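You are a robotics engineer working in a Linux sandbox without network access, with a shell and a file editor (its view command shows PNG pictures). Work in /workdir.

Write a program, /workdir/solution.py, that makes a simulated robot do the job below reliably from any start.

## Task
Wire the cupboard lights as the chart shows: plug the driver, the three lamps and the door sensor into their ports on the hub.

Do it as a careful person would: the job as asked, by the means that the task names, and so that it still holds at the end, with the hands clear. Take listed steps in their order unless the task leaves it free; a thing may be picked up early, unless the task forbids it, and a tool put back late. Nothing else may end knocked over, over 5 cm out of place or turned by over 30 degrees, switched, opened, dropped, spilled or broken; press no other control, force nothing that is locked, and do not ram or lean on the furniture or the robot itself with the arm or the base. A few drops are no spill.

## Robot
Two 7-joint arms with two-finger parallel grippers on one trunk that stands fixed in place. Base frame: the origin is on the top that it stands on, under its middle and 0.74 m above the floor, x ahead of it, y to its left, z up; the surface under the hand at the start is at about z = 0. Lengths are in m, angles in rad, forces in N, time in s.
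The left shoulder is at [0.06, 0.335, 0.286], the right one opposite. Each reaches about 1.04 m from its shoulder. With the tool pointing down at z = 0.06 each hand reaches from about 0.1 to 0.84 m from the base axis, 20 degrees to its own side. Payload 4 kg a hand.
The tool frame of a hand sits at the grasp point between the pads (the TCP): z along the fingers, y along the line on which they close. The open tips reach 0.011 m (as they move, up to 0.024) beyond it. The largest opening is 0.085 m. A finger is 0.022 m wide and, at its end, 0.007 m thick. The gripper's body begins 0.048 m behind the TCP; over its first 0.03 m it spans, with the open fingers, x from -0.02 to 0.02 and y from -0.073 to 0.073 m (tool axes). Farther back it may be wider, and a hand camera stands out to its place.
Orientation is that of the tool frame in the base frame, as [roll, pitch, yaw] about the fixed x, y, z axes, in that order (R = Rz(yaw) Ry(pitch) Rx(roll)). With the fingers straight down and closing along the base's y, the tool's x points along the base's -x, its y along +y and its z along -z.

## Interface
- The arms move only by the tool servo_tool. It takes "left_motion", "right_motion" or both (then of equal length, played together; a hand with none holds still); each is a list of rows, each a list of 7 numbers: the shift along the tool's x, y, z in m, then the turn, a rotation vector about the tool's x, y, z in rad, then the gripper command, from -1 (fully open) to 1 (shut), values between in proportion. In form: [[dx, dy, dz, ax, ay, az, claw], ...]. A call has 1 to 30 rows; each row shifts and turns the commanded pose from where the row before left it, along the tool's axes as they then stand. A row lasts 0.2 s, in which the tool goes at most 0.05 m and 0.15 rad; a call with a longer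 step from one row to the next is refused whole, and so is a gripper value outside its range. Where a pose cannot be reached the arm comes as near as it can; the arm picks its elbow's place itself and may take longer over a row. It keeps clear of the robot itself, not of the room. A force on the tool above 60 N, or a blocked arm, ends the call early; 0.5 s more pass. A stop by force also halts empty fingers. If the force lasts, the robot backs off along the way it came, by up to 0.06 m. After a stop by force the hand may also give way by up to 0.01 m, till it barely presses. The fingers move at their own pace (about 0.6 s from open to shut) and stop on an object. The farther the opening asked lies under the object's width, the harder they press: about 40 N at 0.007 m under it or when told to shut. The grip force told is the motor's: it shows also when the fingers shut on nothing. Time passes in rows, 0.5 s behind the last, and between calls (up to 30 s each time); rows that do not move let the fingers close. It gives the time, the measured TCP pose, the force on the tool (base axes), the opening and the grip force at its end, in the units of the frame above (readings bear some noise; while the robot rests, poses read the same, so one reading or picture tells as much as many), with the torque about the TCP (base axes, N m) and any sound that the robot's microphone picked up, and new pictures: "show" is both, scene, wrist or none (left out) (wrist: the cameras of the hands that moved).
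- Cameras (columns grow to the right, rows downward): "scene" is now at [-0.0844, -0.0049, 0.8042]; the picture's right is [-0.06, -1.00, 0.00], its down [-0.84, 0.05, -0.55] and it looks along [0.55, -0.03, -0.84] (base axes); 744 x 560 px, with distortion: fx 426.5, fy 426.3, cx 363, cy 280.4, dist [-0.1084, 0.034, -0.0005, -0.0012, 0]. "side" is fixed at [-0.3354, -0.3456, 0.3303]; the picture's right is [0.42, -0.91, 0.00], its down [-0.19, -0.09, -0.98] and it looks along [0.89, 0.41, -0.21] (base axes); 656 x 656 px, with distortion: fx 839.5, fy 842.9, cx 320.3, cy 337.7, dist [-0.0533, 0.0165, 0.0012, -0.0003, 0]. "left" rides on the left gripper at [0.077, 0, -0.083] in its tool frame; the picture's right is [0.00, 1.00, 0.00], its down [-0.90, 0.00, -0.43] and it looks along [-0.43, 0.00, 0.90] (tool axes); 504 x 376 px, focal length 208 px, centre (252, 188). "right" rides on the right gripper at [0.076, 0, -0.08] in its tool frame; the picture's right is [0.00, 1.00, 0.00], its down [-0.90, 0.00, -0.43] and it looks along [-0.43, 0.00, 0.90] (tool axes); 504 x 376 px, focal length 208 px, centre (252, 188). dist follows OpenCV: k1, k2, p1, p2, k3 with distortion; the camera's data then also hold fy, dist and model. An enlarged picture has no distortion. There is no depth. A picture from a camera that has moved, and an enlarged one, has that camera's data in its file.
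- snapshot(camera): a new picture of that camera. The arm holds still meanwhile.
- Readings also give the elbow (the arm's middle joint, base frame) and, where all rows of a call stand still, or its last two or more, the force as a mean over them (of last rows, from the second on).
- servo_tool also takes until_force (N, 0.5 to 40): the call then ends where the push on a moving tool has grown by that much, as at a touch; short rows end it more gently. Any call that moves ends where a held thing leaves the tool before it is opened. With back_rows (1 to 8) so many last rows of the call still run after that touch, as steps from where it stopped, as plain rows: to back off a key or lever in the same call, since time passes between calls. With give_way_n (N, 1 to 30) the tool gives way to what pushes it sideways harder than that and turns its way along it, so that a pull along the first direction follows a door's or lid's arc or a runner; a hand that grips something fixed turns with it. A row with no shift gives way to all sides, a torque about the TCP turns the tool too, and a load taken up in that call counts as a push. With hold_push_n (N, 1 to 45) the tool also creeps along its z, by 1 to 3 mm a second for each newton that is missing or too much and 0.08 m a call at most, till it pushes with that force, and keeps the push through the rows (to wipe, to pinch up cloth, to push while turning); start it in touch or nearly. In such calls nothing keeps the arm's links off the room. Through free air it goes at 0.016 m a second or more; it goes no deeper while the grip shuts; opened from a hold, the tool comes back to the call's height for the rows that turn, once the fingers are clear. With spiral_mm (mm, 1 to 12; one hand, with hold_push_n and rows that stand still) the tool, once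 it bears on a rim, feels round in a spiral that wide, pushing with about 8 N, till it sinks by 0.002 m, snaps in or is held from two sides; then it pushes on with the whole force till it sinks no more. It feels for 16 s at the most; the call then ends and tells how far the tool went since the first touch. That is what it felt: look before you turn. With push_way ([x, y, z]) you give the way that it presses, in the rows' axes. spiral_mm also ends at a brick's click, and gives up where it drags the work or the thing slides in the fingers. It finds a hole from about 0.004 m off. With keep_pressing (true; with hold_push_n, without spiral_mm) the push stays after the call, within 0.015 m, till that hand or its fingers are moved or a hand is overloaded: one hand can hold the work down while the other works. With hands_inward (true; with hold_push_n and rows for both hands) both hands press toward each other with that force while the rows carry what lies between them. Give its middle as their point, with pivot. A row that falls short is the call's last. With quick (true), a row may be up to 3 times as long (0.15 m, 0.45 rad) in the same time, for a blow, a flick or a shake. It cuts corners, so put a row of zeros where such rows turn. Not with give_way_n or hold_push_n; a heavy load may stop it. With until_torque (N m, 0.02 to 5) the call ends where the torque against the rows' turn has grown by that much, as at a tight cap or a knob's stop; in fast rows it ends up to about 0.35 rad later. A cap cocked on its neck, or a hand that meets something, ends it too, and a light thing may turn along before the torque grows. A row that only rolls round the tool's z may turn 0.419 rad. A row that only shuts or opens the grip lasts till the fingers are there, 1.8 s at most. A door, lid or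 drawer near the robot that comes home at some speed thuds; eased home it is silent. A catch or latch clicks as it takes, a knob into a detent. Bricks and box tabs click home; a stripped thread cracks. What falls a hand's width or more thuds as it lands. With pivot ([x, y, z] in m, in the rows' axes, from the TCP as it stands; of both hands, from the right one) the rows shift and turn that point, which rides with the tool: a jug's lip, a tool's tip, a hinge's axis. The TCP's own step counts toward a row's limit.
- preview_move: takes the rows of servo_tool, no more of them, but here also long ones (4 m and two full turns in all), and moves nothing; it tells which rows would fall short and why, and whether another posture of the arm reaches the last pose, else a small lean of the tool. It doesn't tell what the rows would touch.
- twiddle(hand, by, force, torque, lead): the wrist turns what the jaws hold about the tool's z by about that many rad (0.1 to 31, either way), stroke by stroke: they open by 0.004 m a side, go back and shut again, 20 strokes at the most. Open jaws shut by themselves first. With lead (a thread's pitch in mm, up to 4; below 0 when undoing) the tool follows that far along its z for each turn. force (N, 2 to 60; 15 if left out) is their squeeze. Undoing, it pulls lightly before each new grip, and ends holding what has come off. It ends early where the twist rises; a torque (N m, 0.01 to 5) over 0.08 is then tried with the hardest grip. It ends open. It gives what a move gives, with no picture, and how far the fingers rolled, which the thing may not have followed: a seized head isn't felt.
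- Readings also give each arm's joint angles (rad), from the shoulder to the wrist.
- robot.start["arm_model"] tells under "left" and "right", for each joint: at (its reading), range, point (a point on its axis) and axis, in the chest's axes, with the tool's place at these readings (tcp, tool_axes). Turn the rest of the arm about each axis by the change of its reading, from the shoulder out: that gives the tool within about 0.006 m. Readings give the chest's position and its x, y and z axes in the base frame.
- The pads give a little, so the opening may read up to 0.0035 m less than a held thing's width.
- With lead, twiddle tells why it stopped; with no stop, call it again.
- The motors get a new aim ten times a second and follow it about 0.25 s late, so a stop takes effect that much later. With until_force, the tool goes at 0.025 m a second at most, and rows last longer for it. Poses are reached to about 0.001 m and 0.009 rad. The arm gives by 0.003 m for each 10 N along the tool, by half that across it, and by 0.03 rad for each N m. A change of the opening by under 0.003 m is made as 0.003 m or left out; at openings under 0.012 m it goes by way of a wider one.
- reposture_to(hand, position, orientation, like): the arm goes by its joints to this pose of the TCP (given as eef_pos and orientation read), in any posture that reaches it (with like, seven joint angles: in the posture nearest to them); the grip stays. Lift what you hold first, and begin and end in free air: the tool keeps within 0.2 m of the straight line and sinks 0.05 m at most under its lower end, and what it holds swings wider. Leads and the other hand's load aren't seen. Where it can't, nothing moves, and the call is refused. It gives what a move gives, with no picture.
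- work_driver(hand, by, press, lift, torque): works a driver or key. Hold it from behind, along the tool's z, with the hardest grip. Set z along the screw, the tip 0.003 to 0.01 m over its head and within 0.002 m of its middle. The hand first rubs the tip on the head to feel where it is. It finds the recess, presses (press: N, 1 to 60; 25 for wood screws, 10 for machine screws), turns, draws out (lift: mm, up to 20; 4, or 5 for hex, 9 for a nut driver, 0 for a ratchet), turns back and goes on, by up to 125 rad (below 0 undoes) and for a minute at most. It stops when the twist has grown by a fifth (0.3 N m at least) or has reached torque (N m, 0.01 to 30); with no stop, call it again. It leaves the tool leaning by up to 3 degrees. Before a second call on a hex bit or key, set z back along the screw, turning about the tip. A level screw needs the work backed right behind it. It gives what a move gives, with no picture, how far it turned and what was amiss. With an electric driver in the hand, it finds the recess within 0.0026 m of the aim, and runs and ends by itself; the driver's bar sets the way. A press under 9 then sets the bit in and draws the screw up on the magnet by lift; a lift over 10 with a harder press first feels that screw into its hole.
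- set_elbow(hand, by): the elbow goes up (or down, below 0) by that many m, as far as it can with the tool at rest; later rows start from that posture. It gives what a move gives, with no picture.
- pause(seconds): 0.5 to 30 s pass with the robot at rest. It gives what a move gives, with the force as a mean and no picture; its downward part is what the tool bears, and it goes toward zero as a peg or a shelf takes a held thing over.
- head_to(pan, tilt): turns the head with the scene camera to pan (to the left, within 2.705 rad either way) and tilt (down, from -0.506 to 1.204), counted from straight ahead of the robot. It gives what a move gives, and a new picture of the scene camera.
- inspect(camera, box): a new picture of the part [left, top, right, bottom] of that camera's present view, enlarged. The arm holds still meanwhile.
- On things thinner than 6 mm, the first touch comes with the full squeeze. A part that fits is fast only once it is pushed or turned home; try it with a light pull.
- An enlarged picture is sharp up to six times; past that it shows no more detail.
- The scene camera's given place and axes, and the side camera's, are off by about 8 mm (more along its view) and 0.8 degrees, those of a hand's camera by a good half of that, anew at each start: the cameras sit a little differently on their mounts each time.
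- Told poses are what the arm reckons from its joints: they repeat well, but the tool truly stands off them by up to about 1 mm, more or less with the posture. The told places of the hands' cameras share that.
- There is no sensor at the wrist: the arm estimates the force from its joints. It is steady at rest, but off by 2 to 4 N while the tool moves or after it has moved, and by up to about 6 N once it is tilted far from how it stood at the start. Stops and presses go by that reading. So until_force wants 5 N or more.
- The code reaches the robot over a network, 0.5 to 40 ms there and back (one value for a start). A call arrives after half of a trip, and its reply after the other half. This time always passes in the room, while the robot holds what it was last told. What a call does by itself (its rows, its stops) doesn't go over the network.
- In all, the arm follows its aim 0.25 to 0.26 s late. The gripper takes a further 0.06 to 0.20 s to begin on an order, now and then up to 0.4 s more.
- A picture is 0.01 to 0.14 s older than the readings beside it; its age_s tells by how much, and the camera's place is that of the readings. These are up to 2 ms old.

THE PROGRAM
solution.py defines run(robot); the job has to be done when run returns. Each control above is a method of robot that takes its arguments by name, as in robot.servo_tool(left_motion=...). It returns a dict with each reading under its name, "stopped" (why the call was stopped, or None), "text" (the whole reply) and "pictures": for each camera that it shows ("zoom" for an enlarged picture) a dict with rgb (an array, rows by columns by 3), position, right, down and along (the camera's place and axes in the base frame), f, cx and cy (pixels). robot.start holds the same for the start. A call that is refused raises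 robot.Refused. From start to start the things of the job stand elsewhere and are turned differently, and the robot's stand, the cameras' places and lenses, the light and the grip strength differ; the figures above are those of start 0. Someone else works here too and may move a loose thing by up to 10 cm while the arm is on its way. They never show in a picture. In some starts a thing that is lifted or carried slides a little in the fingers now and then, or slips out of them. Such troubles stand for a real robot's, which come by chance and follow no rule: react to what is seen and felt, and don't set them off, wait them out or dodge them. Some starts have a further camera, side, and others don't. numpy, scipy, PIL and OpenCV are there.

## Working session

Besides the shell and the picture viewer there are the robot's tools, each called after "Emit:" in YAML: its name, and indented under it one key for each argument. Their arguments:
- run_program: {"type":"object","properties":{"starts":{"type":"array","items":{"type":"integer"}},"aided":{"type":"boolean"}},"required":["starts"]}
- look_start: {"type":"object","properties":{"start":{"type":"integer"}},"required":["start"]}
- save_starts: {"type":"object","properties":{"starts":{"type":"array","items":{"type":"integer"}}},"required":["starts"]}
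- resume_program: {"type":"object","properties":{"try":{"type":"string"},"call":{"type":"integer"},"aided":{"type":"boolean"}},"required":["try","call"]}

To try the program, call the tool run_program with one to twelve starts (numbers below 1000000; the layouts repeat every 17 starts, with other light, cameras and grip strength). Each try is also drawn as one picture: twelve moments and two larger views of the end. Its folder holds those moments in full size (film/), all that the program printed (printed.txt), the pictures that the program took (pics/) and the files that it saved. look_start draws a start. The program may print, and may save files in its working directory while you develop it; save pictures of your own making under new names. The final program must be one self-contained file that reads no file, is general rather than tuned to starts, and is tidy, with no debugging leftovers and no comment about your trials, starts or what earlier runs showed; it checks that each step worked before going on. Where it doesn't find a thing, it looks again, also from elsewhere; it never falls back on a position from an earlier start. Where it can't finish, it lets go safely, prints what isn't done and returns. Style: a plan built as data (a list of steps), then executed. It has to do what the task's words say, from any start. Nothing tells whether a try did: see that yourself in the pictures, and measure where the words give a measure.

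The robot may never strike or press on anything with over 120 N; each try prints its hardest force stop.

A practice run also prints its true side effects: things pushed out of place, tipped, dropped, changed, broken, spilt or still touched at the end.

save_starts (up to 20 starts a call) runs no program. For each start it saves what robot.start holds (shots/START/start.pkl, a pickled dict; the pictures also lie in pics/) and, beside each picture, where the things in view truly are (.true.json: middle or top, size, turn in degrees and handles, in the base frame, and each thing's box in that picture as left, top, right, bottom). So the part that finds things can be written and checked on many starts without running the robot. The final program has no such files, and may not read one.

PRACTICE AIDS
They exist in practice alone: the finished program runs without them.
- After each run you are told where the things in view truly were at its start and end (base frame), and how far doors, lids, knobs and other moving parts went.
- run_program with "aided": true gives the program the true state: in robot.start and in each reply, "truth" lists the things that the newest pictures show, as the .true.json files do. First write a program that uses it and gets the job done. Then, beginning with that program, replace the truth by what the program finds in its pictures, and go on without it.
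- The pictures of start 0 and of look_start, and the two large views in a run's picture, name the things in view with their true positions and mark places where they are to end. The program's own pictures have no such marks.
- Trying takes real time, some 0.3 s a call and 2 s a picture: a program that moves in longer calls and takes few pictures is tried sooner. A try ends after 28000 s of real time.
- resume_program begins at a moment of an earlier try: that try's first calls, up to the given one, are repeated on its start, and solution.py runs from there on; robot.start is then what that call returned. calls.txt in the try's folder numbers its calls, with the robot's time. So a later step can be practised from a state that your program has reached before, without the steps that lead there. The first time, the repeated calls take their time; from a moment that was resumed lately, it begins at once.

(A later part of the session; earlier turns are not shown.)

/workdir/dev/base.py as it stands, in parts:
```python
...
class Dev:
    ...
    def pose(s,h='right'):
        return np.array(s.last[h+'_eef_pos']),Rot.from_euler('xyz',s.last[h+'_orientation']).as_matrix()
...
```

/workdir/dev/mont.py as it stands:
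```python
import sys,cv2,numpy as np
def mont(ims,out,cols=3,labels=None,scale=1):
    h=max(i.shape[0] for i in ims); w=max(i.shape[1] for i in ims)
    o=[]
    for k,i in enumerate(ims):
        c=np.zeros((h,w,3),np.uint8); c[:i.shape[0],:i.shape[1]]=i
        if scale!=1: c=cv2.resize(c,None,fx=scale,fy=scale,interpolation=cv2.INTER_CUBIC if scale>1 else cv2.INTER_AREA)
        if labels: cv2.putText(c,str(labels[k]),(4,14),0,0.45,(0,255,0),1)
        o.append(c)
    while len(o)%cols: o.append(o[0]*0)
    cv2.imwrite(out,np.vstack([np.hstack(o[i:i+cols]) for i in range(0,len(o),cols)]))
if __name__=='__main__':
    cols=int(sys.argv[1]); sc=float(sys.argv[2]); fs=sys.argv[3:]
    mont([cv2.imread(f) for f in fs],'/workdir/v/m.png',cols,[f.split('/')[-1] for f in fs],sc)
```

View /workdir/v/m.png

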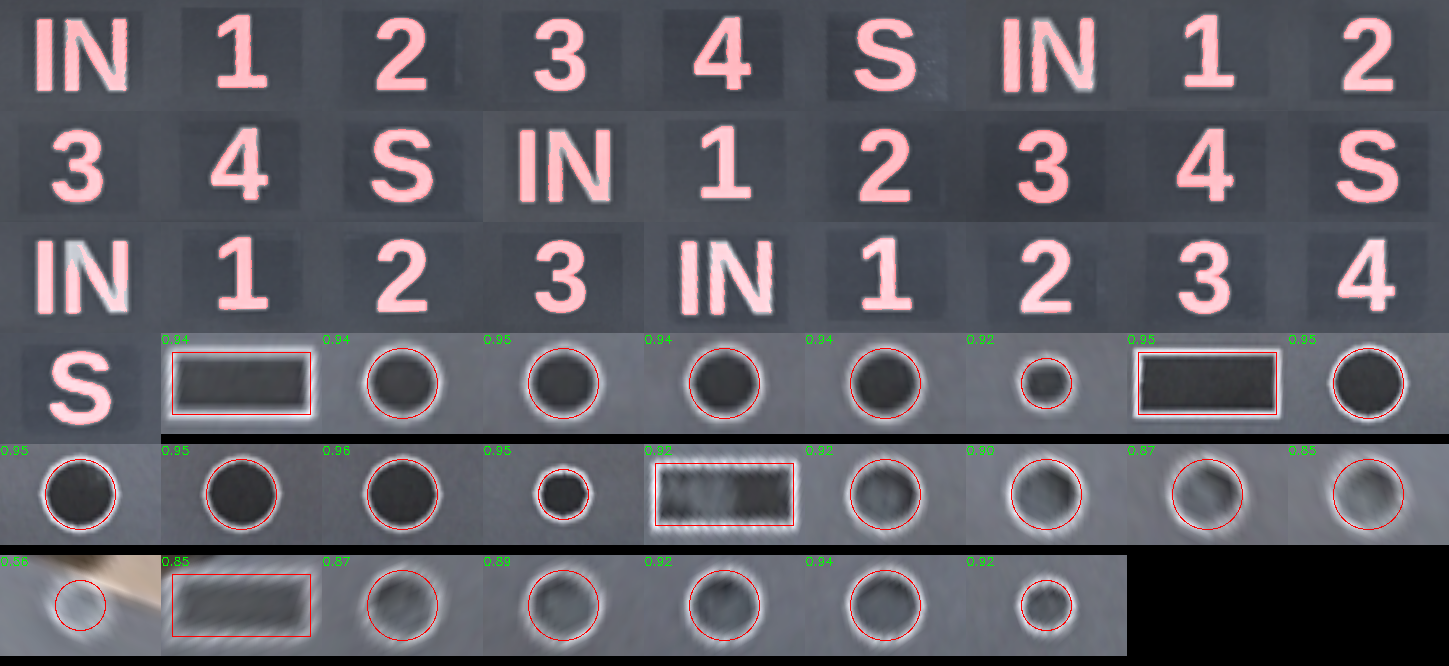

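```bash
cd /workdir; mkdir -p src; cat > src/00_head.py <<'EOF'
"""Wire the cupboard lights: read the chart, then plug each lead into its port on the hub."""
import copy
from dataclasses import dataclass, field

import cv2
import numpy as np
from scipy.optimize import least_squares
from scipy.spatial.transform import Rotation


class Trouble(Exception):
    """A step did not work out."""


# ---------------------------------------------------------------- geometry

UP = np.array([0.0, 0.0, 1.0])


def vec(*values):
    return np.array(values, float)


def turn(rotvec):
    return Rotation.from_rotvec(rotvec).as_matrix()


def level(heading):
    """The level unit vector with this heading."""
    return vec(np.cos(heading), np.sin(heading), 0)


def heading_of(v):
    return float(np.arctan2(v[1], v[0]))


def wrap(angle):
    return (angle + np.pi) % (2 * np.pi) - np.pi


def pointing_down(heading, lean=0.0):
    """Tool axes with x (the camera's side) along the heading; lean tips the fingers that way."""
    x = level(heading)
    return np.c_[x, np.cross(-UP, x), -UP] @ turn([0, lean, 0])


def grid(origin, across, down, half_across, half_down, cell):
    """Points of a flat patch round the origin, as rows by columns by 3."""
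    u, v = (np.arange(-round(h / cell), round(h / cell) + 1) * cell for h in (half_across, half_down))
    return origin + u[None, :, None] * across + v[:, None, None] * down


def disc(size):
    size = int(round(size)) | 1
    return cv2.getStructuringElement(cv2.MORPH_ELLIPSE, (size, size))


class View:
    """A picture with its camera."""

    def __init__(self, picture):
        self.rgb = np.asarray(picture["rgb"], np.float32)
        self.at = np.array(picture["position"], float)
        self.axes = Rotation.from_matrix(np.c_[picture["right"], picture["down"], picture["along"]]).as_matrix()
        self.f = vec(picture["f"], picture.get("fy", picture["f"]))
        self.centre = vec(picture["cx"], picture["cy"]) - 0.5
        self.dist = np.array(picture.get("dist", np.zeros(5)), float)

    def corrected(self, mount):
        """The same view with the camera shifted and turned on its mount."""
        view = copy.copy(self)
        view.at = self.at + self.axes @ mount[:3]
        view.axes = self.axes @ turn(mount[3:])
        return view

    def project(self, points):
        local = (np.asarray(points) - self.at) @ self.axes
        depth = np.maximum(local[..., 2], 1e-3)
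        x, y = local[..., 0] / depth, local[..., 1] / depth
        if self.dist.any():
            k1, k2, p1, p2, k3 = self.dist
            r = np.minimum(x * x + y * y, 2.5)
            k = 1 + r * (k1 + r * (k2 + r * k3))
            x, y = x * k + 2 * p1 * x * y + p2 * (r + 2 * x * x), y * k + p1 * (r + 2 * y * y) + 2 * p2 * x * y
        return np.stack([x, y], -1) * self.f + self.centre

    def holds(self, pixels):
        rows, columns = self.rgb.shape[:2]
        return ((pixels >= 0) & (pixels <= (columns - 1, rows - 1))).all(-1)

    def sample(self, points):
        """The colours at a patch of points, and which of them lie in the picture."""
        pixels = self.project(points).astype(np.float32)
        return cv2.remap(self.rgb, pixels, None, cv2.INTER_LINEAR, borderMode=cv2.BORDER_REPLICATE), self.holds(pixels)


EOF
cat > src/10_hub.py <<'EOF'
# ---------------------------------------------------------------- the hub

PORTS = ("IN", "1", "2", "3", "4", "S")
# Hub frame: origin amid the row of ports, x from IN to S, y into the hub, z up.
PORT_PLACES = np.array([[0.038 * (k - 2.5), 0, 0] for k in range(6)])
LABEL_PLACES = np.c_[[-0.0957, -0.0573, -0.0191, 0.0194, 0.0575, 0.0951],
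                     [0.0147, 0.0139, 0.0145, 0.0147, 0.0144, 0.0147], [0.0229] * 6]
HUB_LOW, HUB_HIGH = vec(-0.119, 0, -0.018), vec(0.119, 0.048, 0.023)
HUB_TAB = 0.016             # the screw tab at each end
BOARD_THICKNESS = 0.018


@dataclass
class Hub:
    origin: np.ndarray
    heading: float

    @property
    def axes(self):
        return turn(UP * self.heading)

    @property
    def board_z(self):
        return self.origin[2] + HUB_LOW[2]

    def place(self, local):
        return self.origin + np.asarray(local) @ self.axes.T

    def local(self, points):
        return (np.asarray(points) - self.origin) @ self.axes


def paleness(image):
    """Brightness and saturation of each pixel."""
    return image.mean(-1), np.ptp(image, axis=-1) / (image.max(-1) + 8)


def spot_hub(view):
    """The rough hub, as a long dark box on the pale board, or None."""
    cell = 0.002
    top = BOARD_THICKNESS + HUB_HIGH[2] - HUB_LOW[2]
    points = grid(vec(0.55, 0, top - 0.008), vec(1, 0, 0), vec(0, -1, 0), 0.5, 0.45, cell)
    image, seen = view.sample(points)
    grey, saturation = paleness(image)
    pale = seen & (saturation < 0.2)
    if pale.sum() < 1000:
        return None
    white = np.percentile(grey[pale], 80)
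    board = pale & (grey > 0.66 * white)
    dark = (seen & (grey < 0.66 * white) & (saturation < 0.3)).astype(np.uint8)
    dark = cv2.morphologyEx(cv2.morphologyEx(dark, cv2.MORPH_OPEN, disc(3)), cv2.MORPH_CLOSE, disc(5))
    cv2.drawContours(dark, cv2.findContours(dark, cv2.RETR_EXTERNAL, cv2.CHAIN_APPROX_SIMPLE)[0], -1, 1, -1)
    dark = cv2.morphologyEx(dark, cv2.MORPH_OPEN, disc(0.03 / cell))
    best, most = None, 0.5
    for outline in cv2.findContours(dark, cv2.RETR_EXTERNAL, cv2.CHAIN_APPROX_NONE)[0]:
        (u, v), (length, width), angle = cv2.minAreaRect(outline)
        if length < width:
            length, width, angle = width, length, angle - 90
        if not (0.2 < length * cell < 0.32 and 0.035 < width * cell < 0.085):
            continue
        blob = cv2.drawContours(np.zeros_like(dark), [outline], 0, 1, -1)
        on_board = board[cv2.dilate(blob, disc(21)) > cv2.dilate(blob, disc(9))].mean()
        if on_board > most:
            hub = Hub(points[int(v), int(u)] * (1, 1, 0), wrap(-2 * np.radians(angle)) / 2)
            hub.origin = hub.place(vec(0, -HUB_HIGH[1] / 2, top - HUB_HIGH[2]))
            best, most = hub, on_board
    return best


def strokes(image, cell):
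    """How much each pixel stands out as a thin bright stroke."""
    return cv2.morphologyEx(cv2.GaussianBlur(image.mean(2), (0, 0), 1), cv2.MORPH_TOPHAT, disc(0.005 / cell))


def find_label_row(view, hub):
    """The pixels of the six big labels on the hub's top, IN first, or None."""
    cell = 0.0005
    x, y = hub.axes[:, 0], hub.axes[:, 1]
    points = grid(hub.place(LABEL_PLACES.mean(0)), x, -y, 0.17, 0.06, cell)
    image, seen = view.sample(points)
    ink = strokes(image, cell) * seen
    mask = cv2.morphologyEx((ink > 0.5 * np.percentile(ink, 99.3)).astype(np.uint8), cv2.MORPH_CLOSE, np.ones((1, 9)))
    _, _, stats, centres = cv2.connectedComponentsWithStats(mask)
    width, height, area = stats[:, 2], stats[:, 3], stats[:, 4]
    glyphs = (abs(height * cell - 0.016) < 0.005) & (abs(width * cell - 0.016) < 0.01) & (area > 0.25 * width * height)
    centres, width = centres[glyphs], width[glyphs]
    for first in centres:
        for last in centres:
            if last[0] > first[0] and abs(np.linalg.norm(last - first) * cell - 0.19) < 0.035:
                gaps = np.linalg.norm(np.linspace(first, last, 6)[:, None] - centres, axis=2)
                if gaps.min(1).max() * cell < 0.003:
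                    row = gaps.argmin(1)
                    if width[row[-1]] > width[row[0]]:
                        row = row[::-1]
                    u, v = np.round(centres[row]).astype(int).T
                    return view.project(points[v, u])
    return None


def find_label(view, hub, k):
    """The pixel of the middle of a label that lies about where the hub's pose puts it, or None."""
    cell = 0.0002
    points = grid(hub.place(LABEL_PLACES[k]), hub.axes[:, 0], -hub.axes[:, 1], 0.017, 0.0125, cell)
    image, seen = view.sample(points)
    ink = strokes(image, cell)
    if not seen.all():
        return None
    count, names, stats, _ = cv2.connectedComponentsWithStats((ink > 0.5 * np.percentile(ink, 98)).astype(np.uint8))
    glyphs = [i for i, (left, top, width, height, _) in enumerate(stats)
              if i and abs(height * cell - 0.015) < 0.003 and left > 0 and top > 0
              and left + width < names.shape[1] and top + height < names.shape[0]]
    if len(glyphs) != len(PORTS[k]):
        return None
    return view.project(points[np.isin(names, glyphs)].mean(0))


def find_port(view, hub, k, reach=0.005):
    """The pixel of the middle of a port's bright rim, or None."""
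    cell = 0.0001
    points = grid(hub.place(PORT_PLACES[k]), hub.axes[:, 0], -UP, 0.0085 + reach, 0.005 + reach, cell)
    image, seen = view.sample(points)
    if not seen.all():
        return None
    x, y = np.meshgrid(np.arange(-85, 86) * cell, np.arange(-50, 51) * cell)
    if PORTS[k] == "IN":
        outside = np.maximum(abs(x) - 0.0069, abs(y) - 0.0031)
    else:
        outside = np.hypot(x, y) - (0.0025 if PORTS[k] == "S" else 0.0035)
    rim = np.exp(-(outside / 0.0004) ** 2) - 0.5 * (outside < -0.0005)
    match = cv2.matchTemplate(image.mean(2), rim.astype(np.float32), cv2.TM_CCOEFF_NORMED,
                              mask=(outside < 0.0014).astype(np.float32))
    _, score, _, (u, v) = cv2.minMaxLoc(np.nan_to_num(match, posinf=0, neginf=0))
    return view.project(points[v + 50, u + 85]) if score > 0.7 else None


def hub_marks(view, hub):
    """The labels and ports that the view shows well, as (place on the hub, pixel)."""
    sight = hub.local(view.at)
    sight /= np.linalg.norm(sight)
    marks = []
    for k in range(len(PORTS)):
        if sight[2] > 0.75:
            marks.append((LABEL_PLACES[k], find_label(view, hub, k)))
        if sight[1] < -0.55:
            marks.append((PORT_PLACES[k], find_port(view, hub, k)))
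    return [mark for mark in marks if mark[1] is not None]


def misses(view, hub, marks):
    """How far each mark is seen from where it should be, in mm across the line of sight."""
    places = hub.place([place for place, _ in marks])
    pixels = np.array([pixel for _, pixel in marks])
    return 1000 * (view.project(places) - pixels) / view.f * np.linalg.norm(places - view.at, axis=1)[:, None]


def fit_hub(sightings, hub, mount):
    """The hub's pose and the hand camera's mounting error that explain (view, marks) pairs, and the mean miss."""
    def errors(x):
        guess = Hub(x[:3], x[3])
        seen = [misses(view.corrected(x[4:]), guess, marks).ravel() for view, marks in sightings]
        return np.r_[np.concatenate(seen), x[4:] * 50, (guess.board_z - BOARD_THICKNESS) * 100]

    fit = least_squares(errors, np.r_[hub.origin, hub.heading, mount], loss="soft_l1", f_scale=0.5, x_scale=0.001)
    return Hub(fit.x[:3], fit.x[3]), fit.x[4:], np.abs(fit.fun[:-7]).mean()


EOF
cat > dev/lib.py <<'EOF'
import glob,pickle,sys
for f in sorted(glob.glob('/workdir/src/*.py')): exec(compile(open(f).read(),f,'exec'))
sys.path.insert(0,'/workdir/dev')
from mont import mont
np.set_printoptions(precision=2,suppress=True,linewidth=200)
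def load(run,n): return View(list(pickle.load(open(f'/workdir/runs/{run}/{n}.pkl','rb'))['pictures'].values())[0])
def bgr(im): return np.ascontiguousarray(im[...,::-1].clip(0,255).astype('u1'))
EOF
cat > dev/t_ba.py <<'EOF'
from lib import *
for s in range(17):
    d=pickle.load(open(f'shots/{s}/start.pkl','rb')); h=spot_hub(View(d['pictures']['scene'])); print((h.origin[:2]*1e3).round(),round(h.heading,2),end=';')
print()
for s in [0,1,2,14]:
    d=pickle.load(open(f'shots/{s}/start.pkl','rb')); hub=spot_hub(View(d['pictures']['scene']))
    V=[load(f'003_start{s}',f'v{i}') for i in range(10)]
    for order in [(0,3,4,5,6,7,8,9,1),(0,4,5,8,9),(0,4,5)]:
        row=find_label_row(V[2],hub)
        S=[(V[2],list(zip(LABEL_PLACES,row)))]
        h,E,m=fit_hub(S,hub,np.zeros(6))
        S=[]
        for i in (2,)+order:
            mk=hub_marks(V[i].corrected(E),h)
            if mk: S.append((V[i],mk)); h,E,m=fit_hub(S,h,E)
        print(s,[len(x[1]) for x in S],h.origin*1e3,round(np.degrees(h.heading),2),E*1e3,round(m,2))
        if len(order)==9: pickle.dump((h.origin,h.heading,E),open(f'v/cal{s}.pkl','wb'))
EOF
python3 dev/t_ba.py
```

```text
[434. -78.] 0.0;[424. -56.] 0.0;[404. -74.] 0.0;[428. -62.] 0.0;[408. -78.] 0.0;[431. -60.] 0.03;[418. -66.] 0.0;[438. -62.] 0.0;[428. -72.] -0.01;[433. -72.] -0.05;[428. -62.] 0.01;[412. -84.] 0.0;[398. -66.] 0.0;[421. -76.] -0.03;[394. -66.] 0.0;[424. -74.] 0.0;[408. -82.] 0.02;
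0 [6, 6, 4, 6, 6, 3, 3, 6, 6, 6] [430.85 -74.88  37.13] 0.11 [ -2.3   -1.76 -14.4   -1.07  -0.78  -2.23] 0.18
0 [6, 6, 6, 6, 6, 6] [430.92 -75.    37.32] 0.08 [ -2.2   -1.71 -14.56  -0.86  -1.47  -1.74] 0.15
0 [6, 6, 6, 6] [430.83 -74.91  37.01] 0.04 [ -2.17  -2.4  -14.33  -3.9   -1.83  -1.5 ] 0.05
1 [6, 5, 4, 6, 6, 3, 3, 6, 5, 6] [430.87 -74.77  36.26] 0.06 [-0.89 -3.75 12.14  1.29  3.25 -0.67] 0.08
1 [6, 5, 6, 6, 6, 5] [430.88 -74.74  36.13] 0.07 [-0.8  -3.7  12.23  1.84  2.9  -0.86] 0.09
1 [6, 5, 6, 6] [430.94 -74.76  36.14] 0.12 [-0.71 -3.63 12.27  2.17  2.67 -1.59] 0.07
2 [6, 6, 6] [420.02 -76.19  36.7 ] -1.13 [  0.12  -2.91   2.16 -14.14  -8.42  14.54] 0.12
2 [6, 6] [419.78 -73.79  38.38] -1.13 [-0.05 -2.75  0.23 -1.07 -8.95 14.45] 0.08
2 [6, 6] [419.78 -73.79  38.38] -1.13 [-0.05 -2.75  0.23 -1.07 -8.95 14.45] 0.08
14 [6, 6, 4, 6, 6, 3, 3, 5, 5, 6] [430.75 -73.86  36.64] -0.15 [ 1.64  3.95  3.96 -5.59  0.27  7.92] 0.11
14 [6, 6, 6, 6, 5, 5] [430.79 -73.89  36.83] -0.14 [ 1.84  3.93  3.82 -6.04 -0.56  7.45] 0.11
14 [6, 6, 6, 6] [430.73 -73.85  36.58] -0.16 [ 1.78  3.65  4.05 -7.18 -0.44  7.79] 0.05
```

```bash
cd /workdir; cat > src/40_hand.py <<'EOF'
# ---------------------------------------------------------------- the hand

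CAMERA_PLACE = vec(0.076, 0, -0.08)     # in the tool frame
CAMERA_TILT = np.radians(25.5)          # from the tool's z back toward the fingers
FULL_OPENING = 0.085


class Hand:
    """The right hand, with the fingers about downward: a pose is (TCP, heading of the tool's x, lean)."""

    def __init__(self, robot):
        self.robot = robot
        self.reading = robot.start
        self.claw = -1.0
        self.mount = np.zeros(6)
        self.shoulder = vec(0.06, -0.335, 0.286)

    @property
    def at(self):
        return np.array(self.reading["right_eef_pos"], float)

    @property
    def axes(self):
        return Rotation.from_euler("xyz", self.reading["right_orientation"]).as_matrix()

    @property
    def width(self):
        return self.reading["right_width"]

    @property
    def force(self):
        return np.array(self.reading["right_wrist_force"], float)

    @property
    def lean(self):
        return float(np.arctan2(self.axes[2, 0], -self.axes[2, 2]))

    @property
    def heading(self):
        """Unwrapped so that it stays within half a turn of the arm's bearing, as the last joint does."""
        near = self.bearing(self.at) + self.reading["right_joint angles"][6]
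        return near + wrap(heading_of(self.axes[:, 1]) + np.pi / 2 - near)

    def bearing(self, point):
        return heading_of(point - self.shoulder)

    def rows_to(self, at, heading, lean, step, swing):
        at0, heading0, lean0 = self.at, self.heading, self.lean
        count = int(np.ceil(max(1, np.linalg.norm(at - at0) / step, np.hypot(heading - heading0, lean - lean0) / swing)))
        rows, axes = [], self.axes
        for part in np.arange(1, count + 1) / count:
            after = pointing_down(heading0 + part * (heading - heading0), lean0 + part * (lean - lean0))
            rows.append([*(axes.T @ (at - at0) / count), *Rotation.from_matrix(axes.T @ after).as_rotvec(), self.claw])
            axes = after
        return rows

    def play(self, rows, **options):
        self.reading = self.robot.servo_tool(right_motion=[[float(x) for x in row] for row in rows], **options)
        return self.reading["stopped"]

    def go(self, at, heading=None, lean=None, step=0.03, swing=0.12, **options):
        """Go straight to a pose. Returns why it was stopped, or None."""
        heading = self.heading if heading is None else heading
        rows = self.rows_to(at, heading, self.lean if lean is None else lean, step, swing)
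        for first in range(0, len(rows), 30):
            stopped = self.play(rows[first:first + 30], **options)
            if stopped:
                return stopped
        return None

    def set_opening(self, opening):
        self.claw = float(np.clip(1 - 2 * opening / FULL_OPENING, -1, 1))
        self.play([[0, 0, 0, 0, 0, 0, self.claw]])

    def raw_view(self, box=None):
        if box is None:
            return View(self.robot.snapshot(camera="right")["pictures"]["right"])
        return View(self.robot.inspect(camera="right", box=[int(round(x)) for x in box])["pictures"]["zoom"])

    def view(self, box=None):
        return self.raw_view(box).corrected(self.mount)


def looking_pose(target, heading, elevation, distance):
    """The pose that points the hand camera at the target from the side of the heading."""
    lean = elevation + CAMERA_TILT - np.pi / 2
    camera = target + distance * (np.cos(elevation) * level(heading) + np.sin(elevation) * UP)
    return camera - pointing_down(heading, lean) @ CAMERA_PLACE, heading, lean


EOF
cat > dev/exp.py <<'EOF'
from lib import *
import time
LOG=open('log.txt','w')
def log(*a): print(*a,file=LOG,flush=True)
def brief(h,tag=''):
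    o=h.reading
    log(tag,'t',o['t'],'p',h.at*1e3,'h %.1f l %.1f'%(np.degrees(h.heading),np.degrees(h.lean)),'F',h.force,'M',o['right_moment'],'w',o['right_width'],o['right_grip_force'],'q7',o['right_joint angles'][6],o['stopped'],[l for l in o['text'].split('\n') if not l.startswith(('t:','left_','right_','chest','head'))])
def keep(h,tag,box=None):
    v=h.view(box); pickle.dump((v.__dict__|{'rgb':v.rgb.astype('u1')},h.at,h.axes,h.width),open(tag+'.pkl','wb')); return v
def survey(robot,h):
    hub=spot_hub(View(robot.start['pictures']['scene']))
    R=np.radians
    E=np.zeros(6);S=[];views=[]
    for (yaw,el,dist,row) in [(90,90,.2,1),(-90,70,.2,1),(-120,45,.19,0),(-90,35,.19,0),(-60,45,.19,0),(0,65,.19,0),(90,75,.16,0)]:
        tg=hub.place(LABEL_PLACES.mean(0) if el>50 else vec(0,0,0))
        h.go(*looking_pose(tg,hub.heading+R(yaw),R(el),dist)); 
        v=h.raw_view([82,61,422,315]); 
        if row: mk=list(zip(LABEL_PLACES,find_label_row(v.corrected(E),hub)))
        else: mk=hub_marks(v.corrected(E),hub)
        S.append((v,mk)); hub,E,m=fit_hub(S,hub,E)
    S=[(v,hub_marks(v.corrected(E),hub)) for v,_ in S]
    hub,E,m=fit_hub(S,hub,E)
    log([len(x[1]) for x in S],hub.origin*1e3,np.degrees(hub.heading),E*1e3,m)
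    h.mount=E
    return hub
EOF
cat > solution.py <<'EOF'
import sys
sys.path.insert(0,'/workdir/dev')
from exp import *
def run(robot):
    h=Hand(robot); T={t['name']:t for t in robot.start['truth']}
    hub=survey(robot,h); R=np.radians
    pickle.dump((hub.origin,hub.heading,h.mount),open('cal.pkl','wb'))
    h.go(hub.place(vec(0,-.04,.05)),R(90),0); 
    for w in (0.016,0.028):
        h.set_opening(w); brief(h,'open')
        keep(h,'empty%d'%(w*1000),[210,205,294,268])
        h.go(hub.place(vec(0,-.04,-.005)),step=.005,until_force=5); brief(h,'touch')
        h.go(hub.place(vec(0,-.04,.05)))
    for i in range(4):
        h.play([[0.0003,0,0,0,0,0,h.claw]]); brief(h,'small')
    for i in range(2):
        h.play([[0,0,0,0,0,0,h.claw]]*2); brief(h,'zero')
    for n,k,nose in [('driver plug',0,.009),('left lamp plug',1,.010),('middle lamp plug',3,.010),('right lamp plug',4,.010)]:
        h.go(h.at*(1,1,0)+UP*.12)
        T={t['name']:t for t in robot.snapshot(camera='scene')['truth']}|{t['name']:t for t in robot.snapshot(camera='side')['truth']}
        t=T[n]; log(t); hd=wrap(R(t['yaw']+90)); c=vec(*t['centre']); d=level(hd)
        front=c+d*(t['size'][2]/2-nose)
        g=front-d*.018; g[2]=.018+.0255
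        h.go(g+UP*.075,hd,0)
        v=keep(h,n[0]+'_over'); u=v.project(c); keep(h,n[0]+'_overz',[u[0]-56,u[1]-42,u[0]+56,u[1]+42])
        h.go(g+UP*.02); h.go(g,step=.005,until_force=6); brief(h,'down')
        h.set_opening(0); brief(h,'grip'); keep(h,n[0]+'_grip',[210,205,294,268])
        off=(front-h.at)@h.axes
        h.go(g+UP*.05,step=.015); brief(h,'lift')
        R1=pointing_down(hub.heading+R(90))
        home=hub.place(PORT_PLACES[k])-R1@off; inn=hub.axes[:,1]
        h.go(home-inn*.035+UP*.04,hub.heading+R(90),0,step=.015); brief(h,'over')
        h.go(home-inn*.035,step=.01); brief(h,'front')
        keep(h,n[0]+'_front'); keep(h,n[0]+'_held',[210,195,294,258]); robot.snapshot(camera='side')
        h.go(home-inn*(nose+.003),hub.heading+R(90),0,step=.01); brief(h,'near'); log('err',hub.local(h.at+h.axes@off)*1e3-PORT_PLACES[k]*1e3)
        h.play([[0,0,0,0,0,0,1]]*10,hold_push_n=25,spiral_mm=4,push_way=[1,0,0]); brief(h,'push'); log('err',hub.local(h.at+h.axes@off)*1e3-PORT_PLACES[k]*1e3)
        keep(h,n[0]+'_in',[168,150,336,276])
        h.set_opening(.028); brief(h,'open')
    h.go(h.at*(1,1,0)+UP*.15)
    h.go(*looking_pose(hub.origin,R(-90),R(60),.22)); keep(h,'end')
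EOF
```

```text
(no output)
```

Emit:
run_program:
  starts: [2]
  aided: true

```text
start 2: the program ran to its end; ended at 145 s after 112 calls; force stops 0; side effects: none; picture: runs/004_start2/film.png
truly, at the start (base frame, m): driver lead middle [0.131, -0.007, 0.02]; driver plug middle [0.166, -0.06, 0.025], turned -82.0 degrees; left lamp lead middle [0.352, 0.025, 0.02]; left lamp plug middle [0.258, -0.063, 0.025], turned -171.0 degrees; middle lamp lead middle [0.645, 0.067, 0.02]; middle lamp plug middle [0.621, -0.061, 0.025], turned -175.0 degrees; right lamp lead middle [0.791, -0.02, 0.02]; right lamp plug middle [0.691, -0.063, 0.025], turned 175.0 degrees; sensor lead middle [0.903, -0.052, 0.02]; sensor plug middle [0.728, -0.119, 0.025], turned 86.0 degrees; wiring chart middle [0.489, 0.292, 0.133], turned -6.0 degrees
truly, at the end (base frame, m): driver lead middle [0.254, -0.075, 0.022]; driver plug middle [0.335, -0.089, 0.036], turned -2.0 degrees; left lamp lead middle [0.344, -0.04, 0.029]; left lamp plug middle [0.373, -0.085, 0.038], turned 0.0 degrees; middle lamp lead middle [0.53, -0.041, 0.043]; middle lamp plug middle [0.449, -0.085, 0.038], turned 0.0 degrees; right lamp lead middle [0.619, -0.067, 0.021]; right lamp plug middle [0.488, -0.087, 0.037], turned 3.0 degrees; sensor lead middle [0.903, -0.052, 0.02]; sensor plug middle [0.728, -0.119, 0.025], turned 86.0 degrees; wiring chart middle [0.489, 0.292, 0.133], turned -6.0 degrees
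```

```bash
cd /workdir; cut -c1-330 runs/004_start2/log.txt; cat >> dev/lib.py <<'EOF'
def kept(run,n):
    d,at,ax,w=pickle.load(open(f'/workdir/runs/{run}/{n}.pkl','rb'))
    v=View.__new__(View); v.__dict__.update(d); v.rgb=v.rgb.astype('f4'); return v,at,ax,w
EOF
cd dev; python3 -c "
from lib import *
N=['empty16']+[a+b for a,b in [('d','_grip'),('d','_front'),('d','_held'),('d','_in'),('l','_over'),('l','_grip'),('l','_held'),('m','_over'),('r','_held'),('r','_in')]]+['end']
mont([bgr(kept('004_start2',n)[0].rgb) for n in N],'../v/m.png',4,N,.95)"
```

```text
[6, 6, 6, 6, 6, 5, 6] [428.7  -74.24  36.68] -0.42595264535250327 [  9.13  -2.89   2.28  -2.4  -10.33   1.28] 0.286962185216491
open t 23.4 p [ 429.2 -115.    86.7] h 89.8 l -0.3 F [0.7 0.4 1.3] M [0.18, 0.12, -0.01] w 0.0161 0.0 q7 0.848 None ["right joints allow a turn about the tool's z of: [5.061, -2.967]"]
touch t 26.3 p [ 427.5 -113.8   42.1] h 89.7 l -0.3 F [ 0.4 -0.4  0.5] M [0.37, 0.12, -0.04] w 0.0156 0.0 q7 0.815 stopped in row 12 (right hand): the force on the tool changed by as much as was asked; the commanded pose now lies on the row's line, as far along as the tool got ["right joints allow a turn about the tool's z of: [
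open t 28.2 p [ 428.5 -114.1   86.7] h 89.7 l -0.2 F [-0.1  0.6 -0.6] M [0.21, -0.05, -0.12] w 0.0281 0.1 q7 0.841 None ["right joints allow a turn about the tool's z of: [5.061, -2.967]"]
touch t 31.1 p [ 428.1 -114.    41.9] h 89.7 l -0.2 F [ 0.7 -2.5  1.8] M [0.49, 0.05, -0.16] w 0.0281 0.0 q7 0.81 stopped in row 12 (right hand): the force on the tool changed by as much as was asked; the commanded pose now lies on the row's line, as far along as the tool got ["right joints allow a turn about the tool's z of: [5
small t 32.8 p [ 428.7 -114.8   86.6] h 89.7 l -0.2 F [ 1.1 -0.6 -1. ] M [0.22, 0.09, -0.25] w 0.0281 0.1 q7 0.836 None ["right joints allow a turn about the tool's z of: [5.061, -2.967]"]
small t 33.5 p [ 428.6 -113.5   86.5] h 89.7 l -0.2 F [ 1.  -0.9 -0.9] M [0.22, 0.01, -0.24] w 0.0281 0.0 q7 0.834 None ["right joints allow a turn about the tool's z of: [5.061, -2.967]"]
small t 34.2 p [ 428.5 -113.6   86.4] h 89.7 l -0.2 F [ 1.  -0.9 -0.9] M [0.2, 0.02, -0.24] w 0.0281 0.0 q7 0.834 None ["right joints allow a turn about the tool's z of: [5.061, -2.967]"]
small t 35.0 p [ 428.5 -113.6   86.4] h 89.7 l -0.2 F [ 1.1 -0.9 -0.9] M [0.23, 0.0, -0.23] w 0.0281 0.2 q7 0.834 None ["right joints allow a turn about the tool's z of: [5.061, -2.967]"]
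zero t 35.9 p [ 428.5 -113.6   86.4] h 89.7 l -0.2 F [ 1.1 -0.9 -0.9] M [0.21, 0.03, -0.23] w 0.0281 0.1 q7 0.834 None ["right joints allow a turn about the tool's z of: [5.061, -2.967]"]
zero t 36.8 p [ 428.5 -113.6   86.4] h 89.7 l -0.2 F [ 1.  -0.8 -0.9] M [0.21, 0.0, -0.25] w 0.0281 0.1 q7 0.834 None ["right joints allow a turn about the tool's z of: [5.061, -2.967]"]
{'name': 'driver plug', 'centre': [0.166, -0.06, 0.025], 'size': [0.016, 0.014, 0.037], 'yaw': -82.0, 'tilt': 90, 'foot_top_z': [0.018, 0.032]}
down t 43.5 p [157.5 -60.7  43.8] h 8.2 l -0.3 F [ 1.3 -1.   0.9] M [0.18, 0.25, 0.19] w 0.0281 0.1 q7 -1.049 None ["right joints allow a turn about the tool's z of: [3.142, -5.585]"]
grip t 44.6 p [157.5 -60.6  43.7] h 8.2 l -0.2 F [ 1.2 -1.2  0.6] M [0.2, 0.23, 0.16] w 0.0161 27.0 q7 -1.049 None ["right joints allow a turn about the tool's z of: [3.142, -5.585]"]
lift t 46.0 p [156.9 -61.6  93.3] h 8.3 l -0.2 F [-0.1  0.6 -1.8] M [-0.05, -0.11, -0.18] w 0.0161 27.1 q7 -1.054 None ["right joints allow a turn about the tool's z of: [3.142, -5.585]"]
over t 49.1 p [ 333.  -126.4   95.5] h 89.2 l -0.1 F [-0.2  0.3  0.1] M [0.09, 0.11, -0.15] w 0.0161 26.6 q7 0.614 None ["right joints allow a turn about the tool's z of: [5.236, -3.316]"]
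front t 50.7 p [ 332.7 -126.3   55.7] h 89.2 l -0.1 F [-0.5 -0.4  1.2] M [0.14, -0.16, 0.0] w 0.0161 26.7 q7 0.548 None ["right joints allow a turn about the tool's z of: [5.236, -3.316]"]
near t 52.0 p [ 332.3 -103.3   55.3] h 89.6 l -0.1 F [ 0.7 -1.9 -0.6] M [0.42, -0.23, -0.17] w 0.0161 26.8 q7 0.513 None ["right joints allow a turn about the tool's z of: [5.061, -3.316]"]
err [ -0.53 -11.76  -0.06]
push t 57.5 p [334.9 -95.9  57.4] h 89.5 l -4.1 F [ 0.8 -1.7 -1. ] M [0.27, -0.1, -0.13] w 0.0161 26.2 q7 0.469 stopped in row 10 (right hand): it sank and bears again, or is held from two sides; the commanded pose is now the measured one ["right joints allow a turn about the tool's z of: [5.061, -3.316]", 'the right tool went s
err [ 1.9  -5.67  0.84]
open t 58.5 p [334.9 -95.8  57.4] h 89.5 l -4.1 F [ 1.1 -0.9 -1. ] M [0.23, -0.01, -0.11] w 0.0281 0.1 q7 0.469 None ["right joints allow a turn about the tool's z of: [5.061, -3.316]"]
{'name': 'left lamp plug', 'centre': [0.258, -0.063, 0.025], 'size': [0.016, 0.014, 0.038], 'yaw': -171.0, 'tilt': 90, 'foot_top_z': [0.018, 0.032]}
down t 67.6 p [256.7 -53.5  43.7] h -81.0 l 0.1 F [ 0.8 -2.3 -0.3] M [0.45, 0.05, -0.07] w 0.0281 0.1 q7 -2.016 None ["right joints allow a turn about the tool's z of: [1.92, -6.283]"]
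grip t 68.5 p [256.7 -53.5  43.9] h -81.0 l 0.1 F [ 0.8 -2.1  0.2] M [0.44, 0.05, -0.08] w 0.0161 26.9 q7 -2.016 None ["right joints allow a turn about the tool's z of: [1.92, -6.283]"]
lift t 69.9 p [256.9 -54.3  94.1] h -81.0 l 0.0 F [ 0.8 -0.4 -1.5] M [0.15, 0.12, -0.2] w 0.0161 27.0 q7 -2.079 None ["right joints allow a turn about the tool's z of: [1.745, -6.283]"]
over t 75.4 p [ 371.3 -127.3   96.2] h 89.3 l 0.0 F [-0.3  0.8 -0.4] M [-0.07, -0.08, -0.07] w 0.0161 26.4 q7 0.606 None ["right joints allow a turn about the tool's z of: [5.236, -3.316]"]
front t 77.0 p [ 369.4 -127.2   55. ] h 89.3 l 0.0 F [ 0.6 -1.8  0. ] M [0.4, -0.06, 0.18] w 0.0161 26.9 q7 0.536 None ["right joints allow a turn about the tool's z of: [5.236, -3.142]"]
near t 78.2 p [ 372.1 -106.1   55.8] h 89.7 l 0.0 F [ 0.3 -2.2 -1. ] M [0.46, -0.2, -0.01] w 0.0161 26.9 q7 0.524 None ["right joints allow a turn about the tool's z of: [5.061, -3.316]"]
err [  0.8  -13.73   0.18]
push t 82.2 p [372.7 -93.1  57.1] h 89.3 l -3.7 F [ 0.8 -2.8 -1.2] M [0.52, -0.04, -0.09] w 0.0161 26.1 q7 0.45 stopped in row 10 (right hand): it sank and bears again, or is held from two sides; the commanded pose is now the measured one ["right joints allow a turn about the tool's z of: [5.061, -3.316]", 'the right tool went s
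err [ 1.62 -2.    0.32]
open t 83.1 p [372.8 -93.1  57.1] h 89.3 l -3.7 F [ 1.1 -1.3 -0.7] M [0.4, -0.04, -0.19] w 0.0281 0.0 q7 0.45 None ["right joints allow a turn about the tool's z of: [5.061, -3.316]"]
{'name': 'middle lamp plug', 'centre': [0.621, -0.061, 0.025], 'size': [0.016, 0.014, 0.038], 'yaw': -175.0, 'tilt': 90, 'foot_top_z': [0.018, 0.032]}
down t 92.5 p [620.1 -51.9  43.1] h -85.1 l 0.0 F [0.2 0.  0.8] M [0.29, 0.08, 0.19] w 0.0281 0.2 q7 -1.758 None ["right joints allow a turn about the tool's z of: [1.571, -5.585]"]
grip t 93.6 p [620.1 -51.9  43.2] h -85.1 l 0.0 F [0.3 0.  0.9] M [0.26, 0.1, 0.18] w 0.0161 26.4 q7 -1.758 None ["right joints allow a turn about the tool's z of: [1.571, -5.585]"]
lift t 95.0 p [620.5 -51.9  93.9] h -85.1 l 0.0 F [ 1.3  0.5 -1.6] M [0.12, 0.03, -0.15] w 0.0161 26.9 q7 -1.772 None ["right joints allow a turn about the tool's z of: [1.571, -5.411]"]
over t 100.7 p [ 447.4 -127.8   93.4] h 89.7 l 0.2 F [ 2.   0.1 -0.9] M [0.25, 0.12, -0.14] w 0.0161 27.4 q7 0.73 None ["right joints allow a turn about the tool's z of: [5.236, -2.967]"]
front t 102.1 p [ 447.3 -127.    54.4] h 89.5 l 0.2 F [ 1.3 -2.3  1.4] M [0.42, -0.03, -0.06] w 0.0161 26.7 q7 0.686 None ["right joints allow a turn about the tool's z of: [5.236, -2.967]"]
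near t 103.5 p [ 447.4 -105.5   55.1] h 89.6 l -0.3 F [ 0.5 -1.8  0.1] M [0.46, -0.02, -0.12] w 0.0161 26.8 q7 0.658 None ["right joints allow a turn about the tool's z of: [5.061, -2.967]"]
err [ -0.25 -13.07   0.13]
push t 107.5 p [448.5 -92.1  56.2] h 89.4 l -4.1 F [ 0.9 -2.1 -1.2] M [0.25, -0.24, -0.03] w 0.0161 26.7 q7 0.593 stopped in row 10 (right hand): it sank and bears again, or is held from two sides; the commanded pose is now the measured one ["right joints allow a turn about the tool's z of: [5.061, -2.967]", 'the right tool went
err [ 0.95 -0.92  0.06]
open t 108.4 p [448.5 -92.1  56.2] h 89.4 l -4.1 F [ 0.7 -1.3 -1.1] M [0.22, -0.19, -0.08] w 0.0281 0.1 q7 0.593 None ["right joints allow a turn about the tool's z of: [5.061, -2.967]"]
{'name': 'right lamp plug', 'centre': [0.691, -0.063, 0.025], 'size': [0.016, 0.014, 0.038], 'yaw': 175.0, 'tilt': 90, 'foot_top_z': [0.018, 0.032]}
down t 118.1 p [691.7 -54.   43.3] h -95.1 l 0.2 F [ 1.3 -1.4  1.3] M [0.46, 0.11, 0.03] w 0.0281 0.1 q7 -1.951 None ["right joints allow a turn about the tool's z of: [1.222, -5.411]"]
grip t 119.2 p [691.6 -53.9  43.2] h -95.1 l 0.2 F [ 1.4 -1.4  1.3] M [0.45, 0.12, -0.01] w 0.0161 26.9 q7 -1.951 None ["right joints allow a turn about the tool's z of: [1.222, -5.411]"]
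lift t 120.6 p [692.2 -54.9  94.1] h -95.1 l 0.2 F [ 0.9 -0.9 -1.6] M [0.34, 0.08, -0.12] w 0.0161 27.0 q7 -1.962 None ["right joints allow a turn about the tool's z of: [1.222, -5.236]"]
over t 126.7 p [ 485.8 -127.8   94.4] h 89.7 l 0.1 F [ 0.9 -0.5 -0.4] M [0.21, -0.03, 0.02] w 0.0161 26.5 q7 0.794 None ["right joints allow a turn about the tool's z of: [5.061, -2.793]"]
front t 128.0 p [ 485.  -128.3   53.9] h 89.6 l 0.1 F [ 0.5 -0.9  0.3] M [0.28, -0.05, 0.03] w 0.0161 27.4 q7 0.754 None ["right joints allow a turn about the tool's z of: [5.061, -2.793]"]
near t 129.3 p [ 486.4 -105.4   55.6] h 89.6 l -0.0 F [ 0.7 -2.6 -1.7] M [0.5, -0.25, -0.14] w 0.0161 26.8 q7 0.731 None ["right joints allow a turn about the tool's z of: [5.061, -2.793]"]
err [  0.58 -12.68   0.65]
push t 136.2 p [487.2 -93.   56.6] h 90.8 l -5.7 F [ 0.5 -4.3 -0.1] M [0.62, -0.26, -0.12] w 0.0161 26.6 q7 0.674 stopped in row 10 (right hand): it sank and bears again, or is held from two sides; the commanded pose is now the measured one ["right joints allow a turn about the tool's z of: [4.887, -2.793]", 'the right tool went
err [ 0.95 -2.18 -0.04]
open t 137.3 p [487.2 -92.9  56.7] h 90.8 l -5.7 F [ 0.6 -2.6 -0.5] M [0.56, -0.18, -0.2] w 0.0281 0.1 q7 0.674 None ["right joints allow a turn about the tool's z of: [4.887, -2.793]"]
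```

View /workdir/v/m.png

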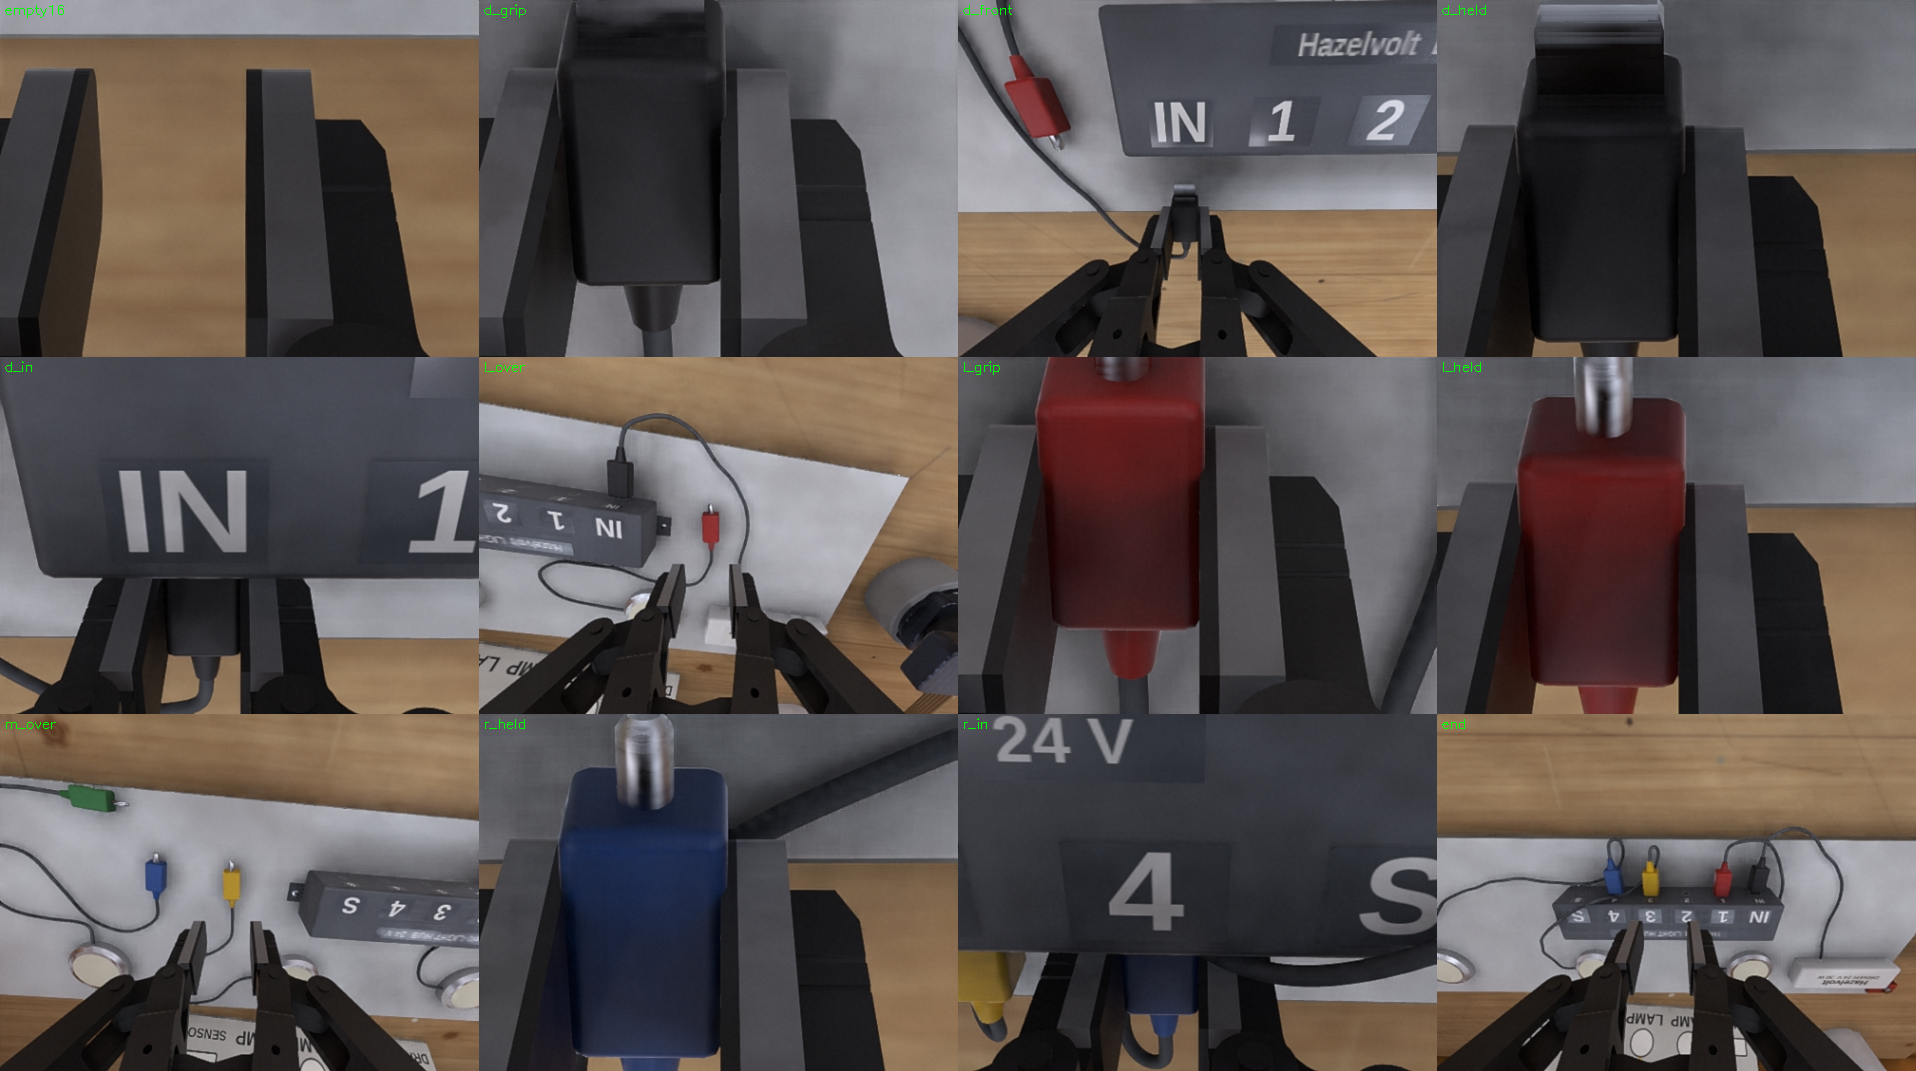

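```bash
cd /workdir; grep -E '^(push|touch)' runs/004_start2/log.txt | sed 's/.*right joints allow//' | cut -c1-500; cat runs/004_start2/calls.txt | sed -n '30,45p' | tr '\n' ';'; python3 - <<'EOF'
import cv2
im=cv2.imread('runs/004_start2/film.png');print(im.shape)
EOF
```

```text
 a turn about the tool's z of: [5.061, -2.967]", "stopped in row 12 (right hand): the force on the tool changed by as much as was asked; the commanded pose now lies on the row's line, as far along as the tool got"]
 a turn about the tool's z of: [5.061, -2.967]", "stopped in row 12 (right hand): the force on the tool changed by as much as was asked; the commanded pose now lies on the row's line, as far along as the tool got"]
 a turn about the tool's z of: [5.061, -3.316]", 'the right tool went since the first touch: [0.0025, 0.0063, 0.0021]', 'stopped in row 10 (right hand): it sank and bears again, or is held from two sides; the commanded pose is now the measured one']
 a turn about the tool's z of: [5.061, -3.316]", 'the right tool went since the first touch: [0.0001, 0.008, 0.0008]', 'heard: snap', 'stopped in row 10 (right hand): it sank and bears again, or is held from two sides; the commanded pose is now the measured one']
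 a turn about the tool's z of: [5.061, -2.967]", 'the right tool went since the first touch: [0.0003, 0.0081, 0.0009]', 'heard: snap', 'stopped in row 10 (right hand): it sank and bears again, or is held from two sides; the commanded pose is now the measured one']
 a turn about the tool's z of: [4.887, -2.793]", 'the right tool went since the first touch: [0.0009, 0.0074, 0.0015]', 'stopped in row 10 (right hand): it sank and bears again, or is held from two sides; the commanded pose is now the measured one']
30 37.8 s servo_tool;31 37.8 s snapshot;32 37.9 s snapshot;33 41.0 s servo_tool;34 41.0 s snapshot;35 41.0 s inspect;36 42.0 s servo_tool;37 43.5 s servo_tool;38 44.6 s servo_tool;39 44.7 s inspect;40 46.0 s servo_tool;41 49.1 s servo_tool;42 50.7 s servo_tool;43 50.7 s snapshot;44 50.8 s inspect;45 50.8 s snapshot;(1000, 1280, 3)
```

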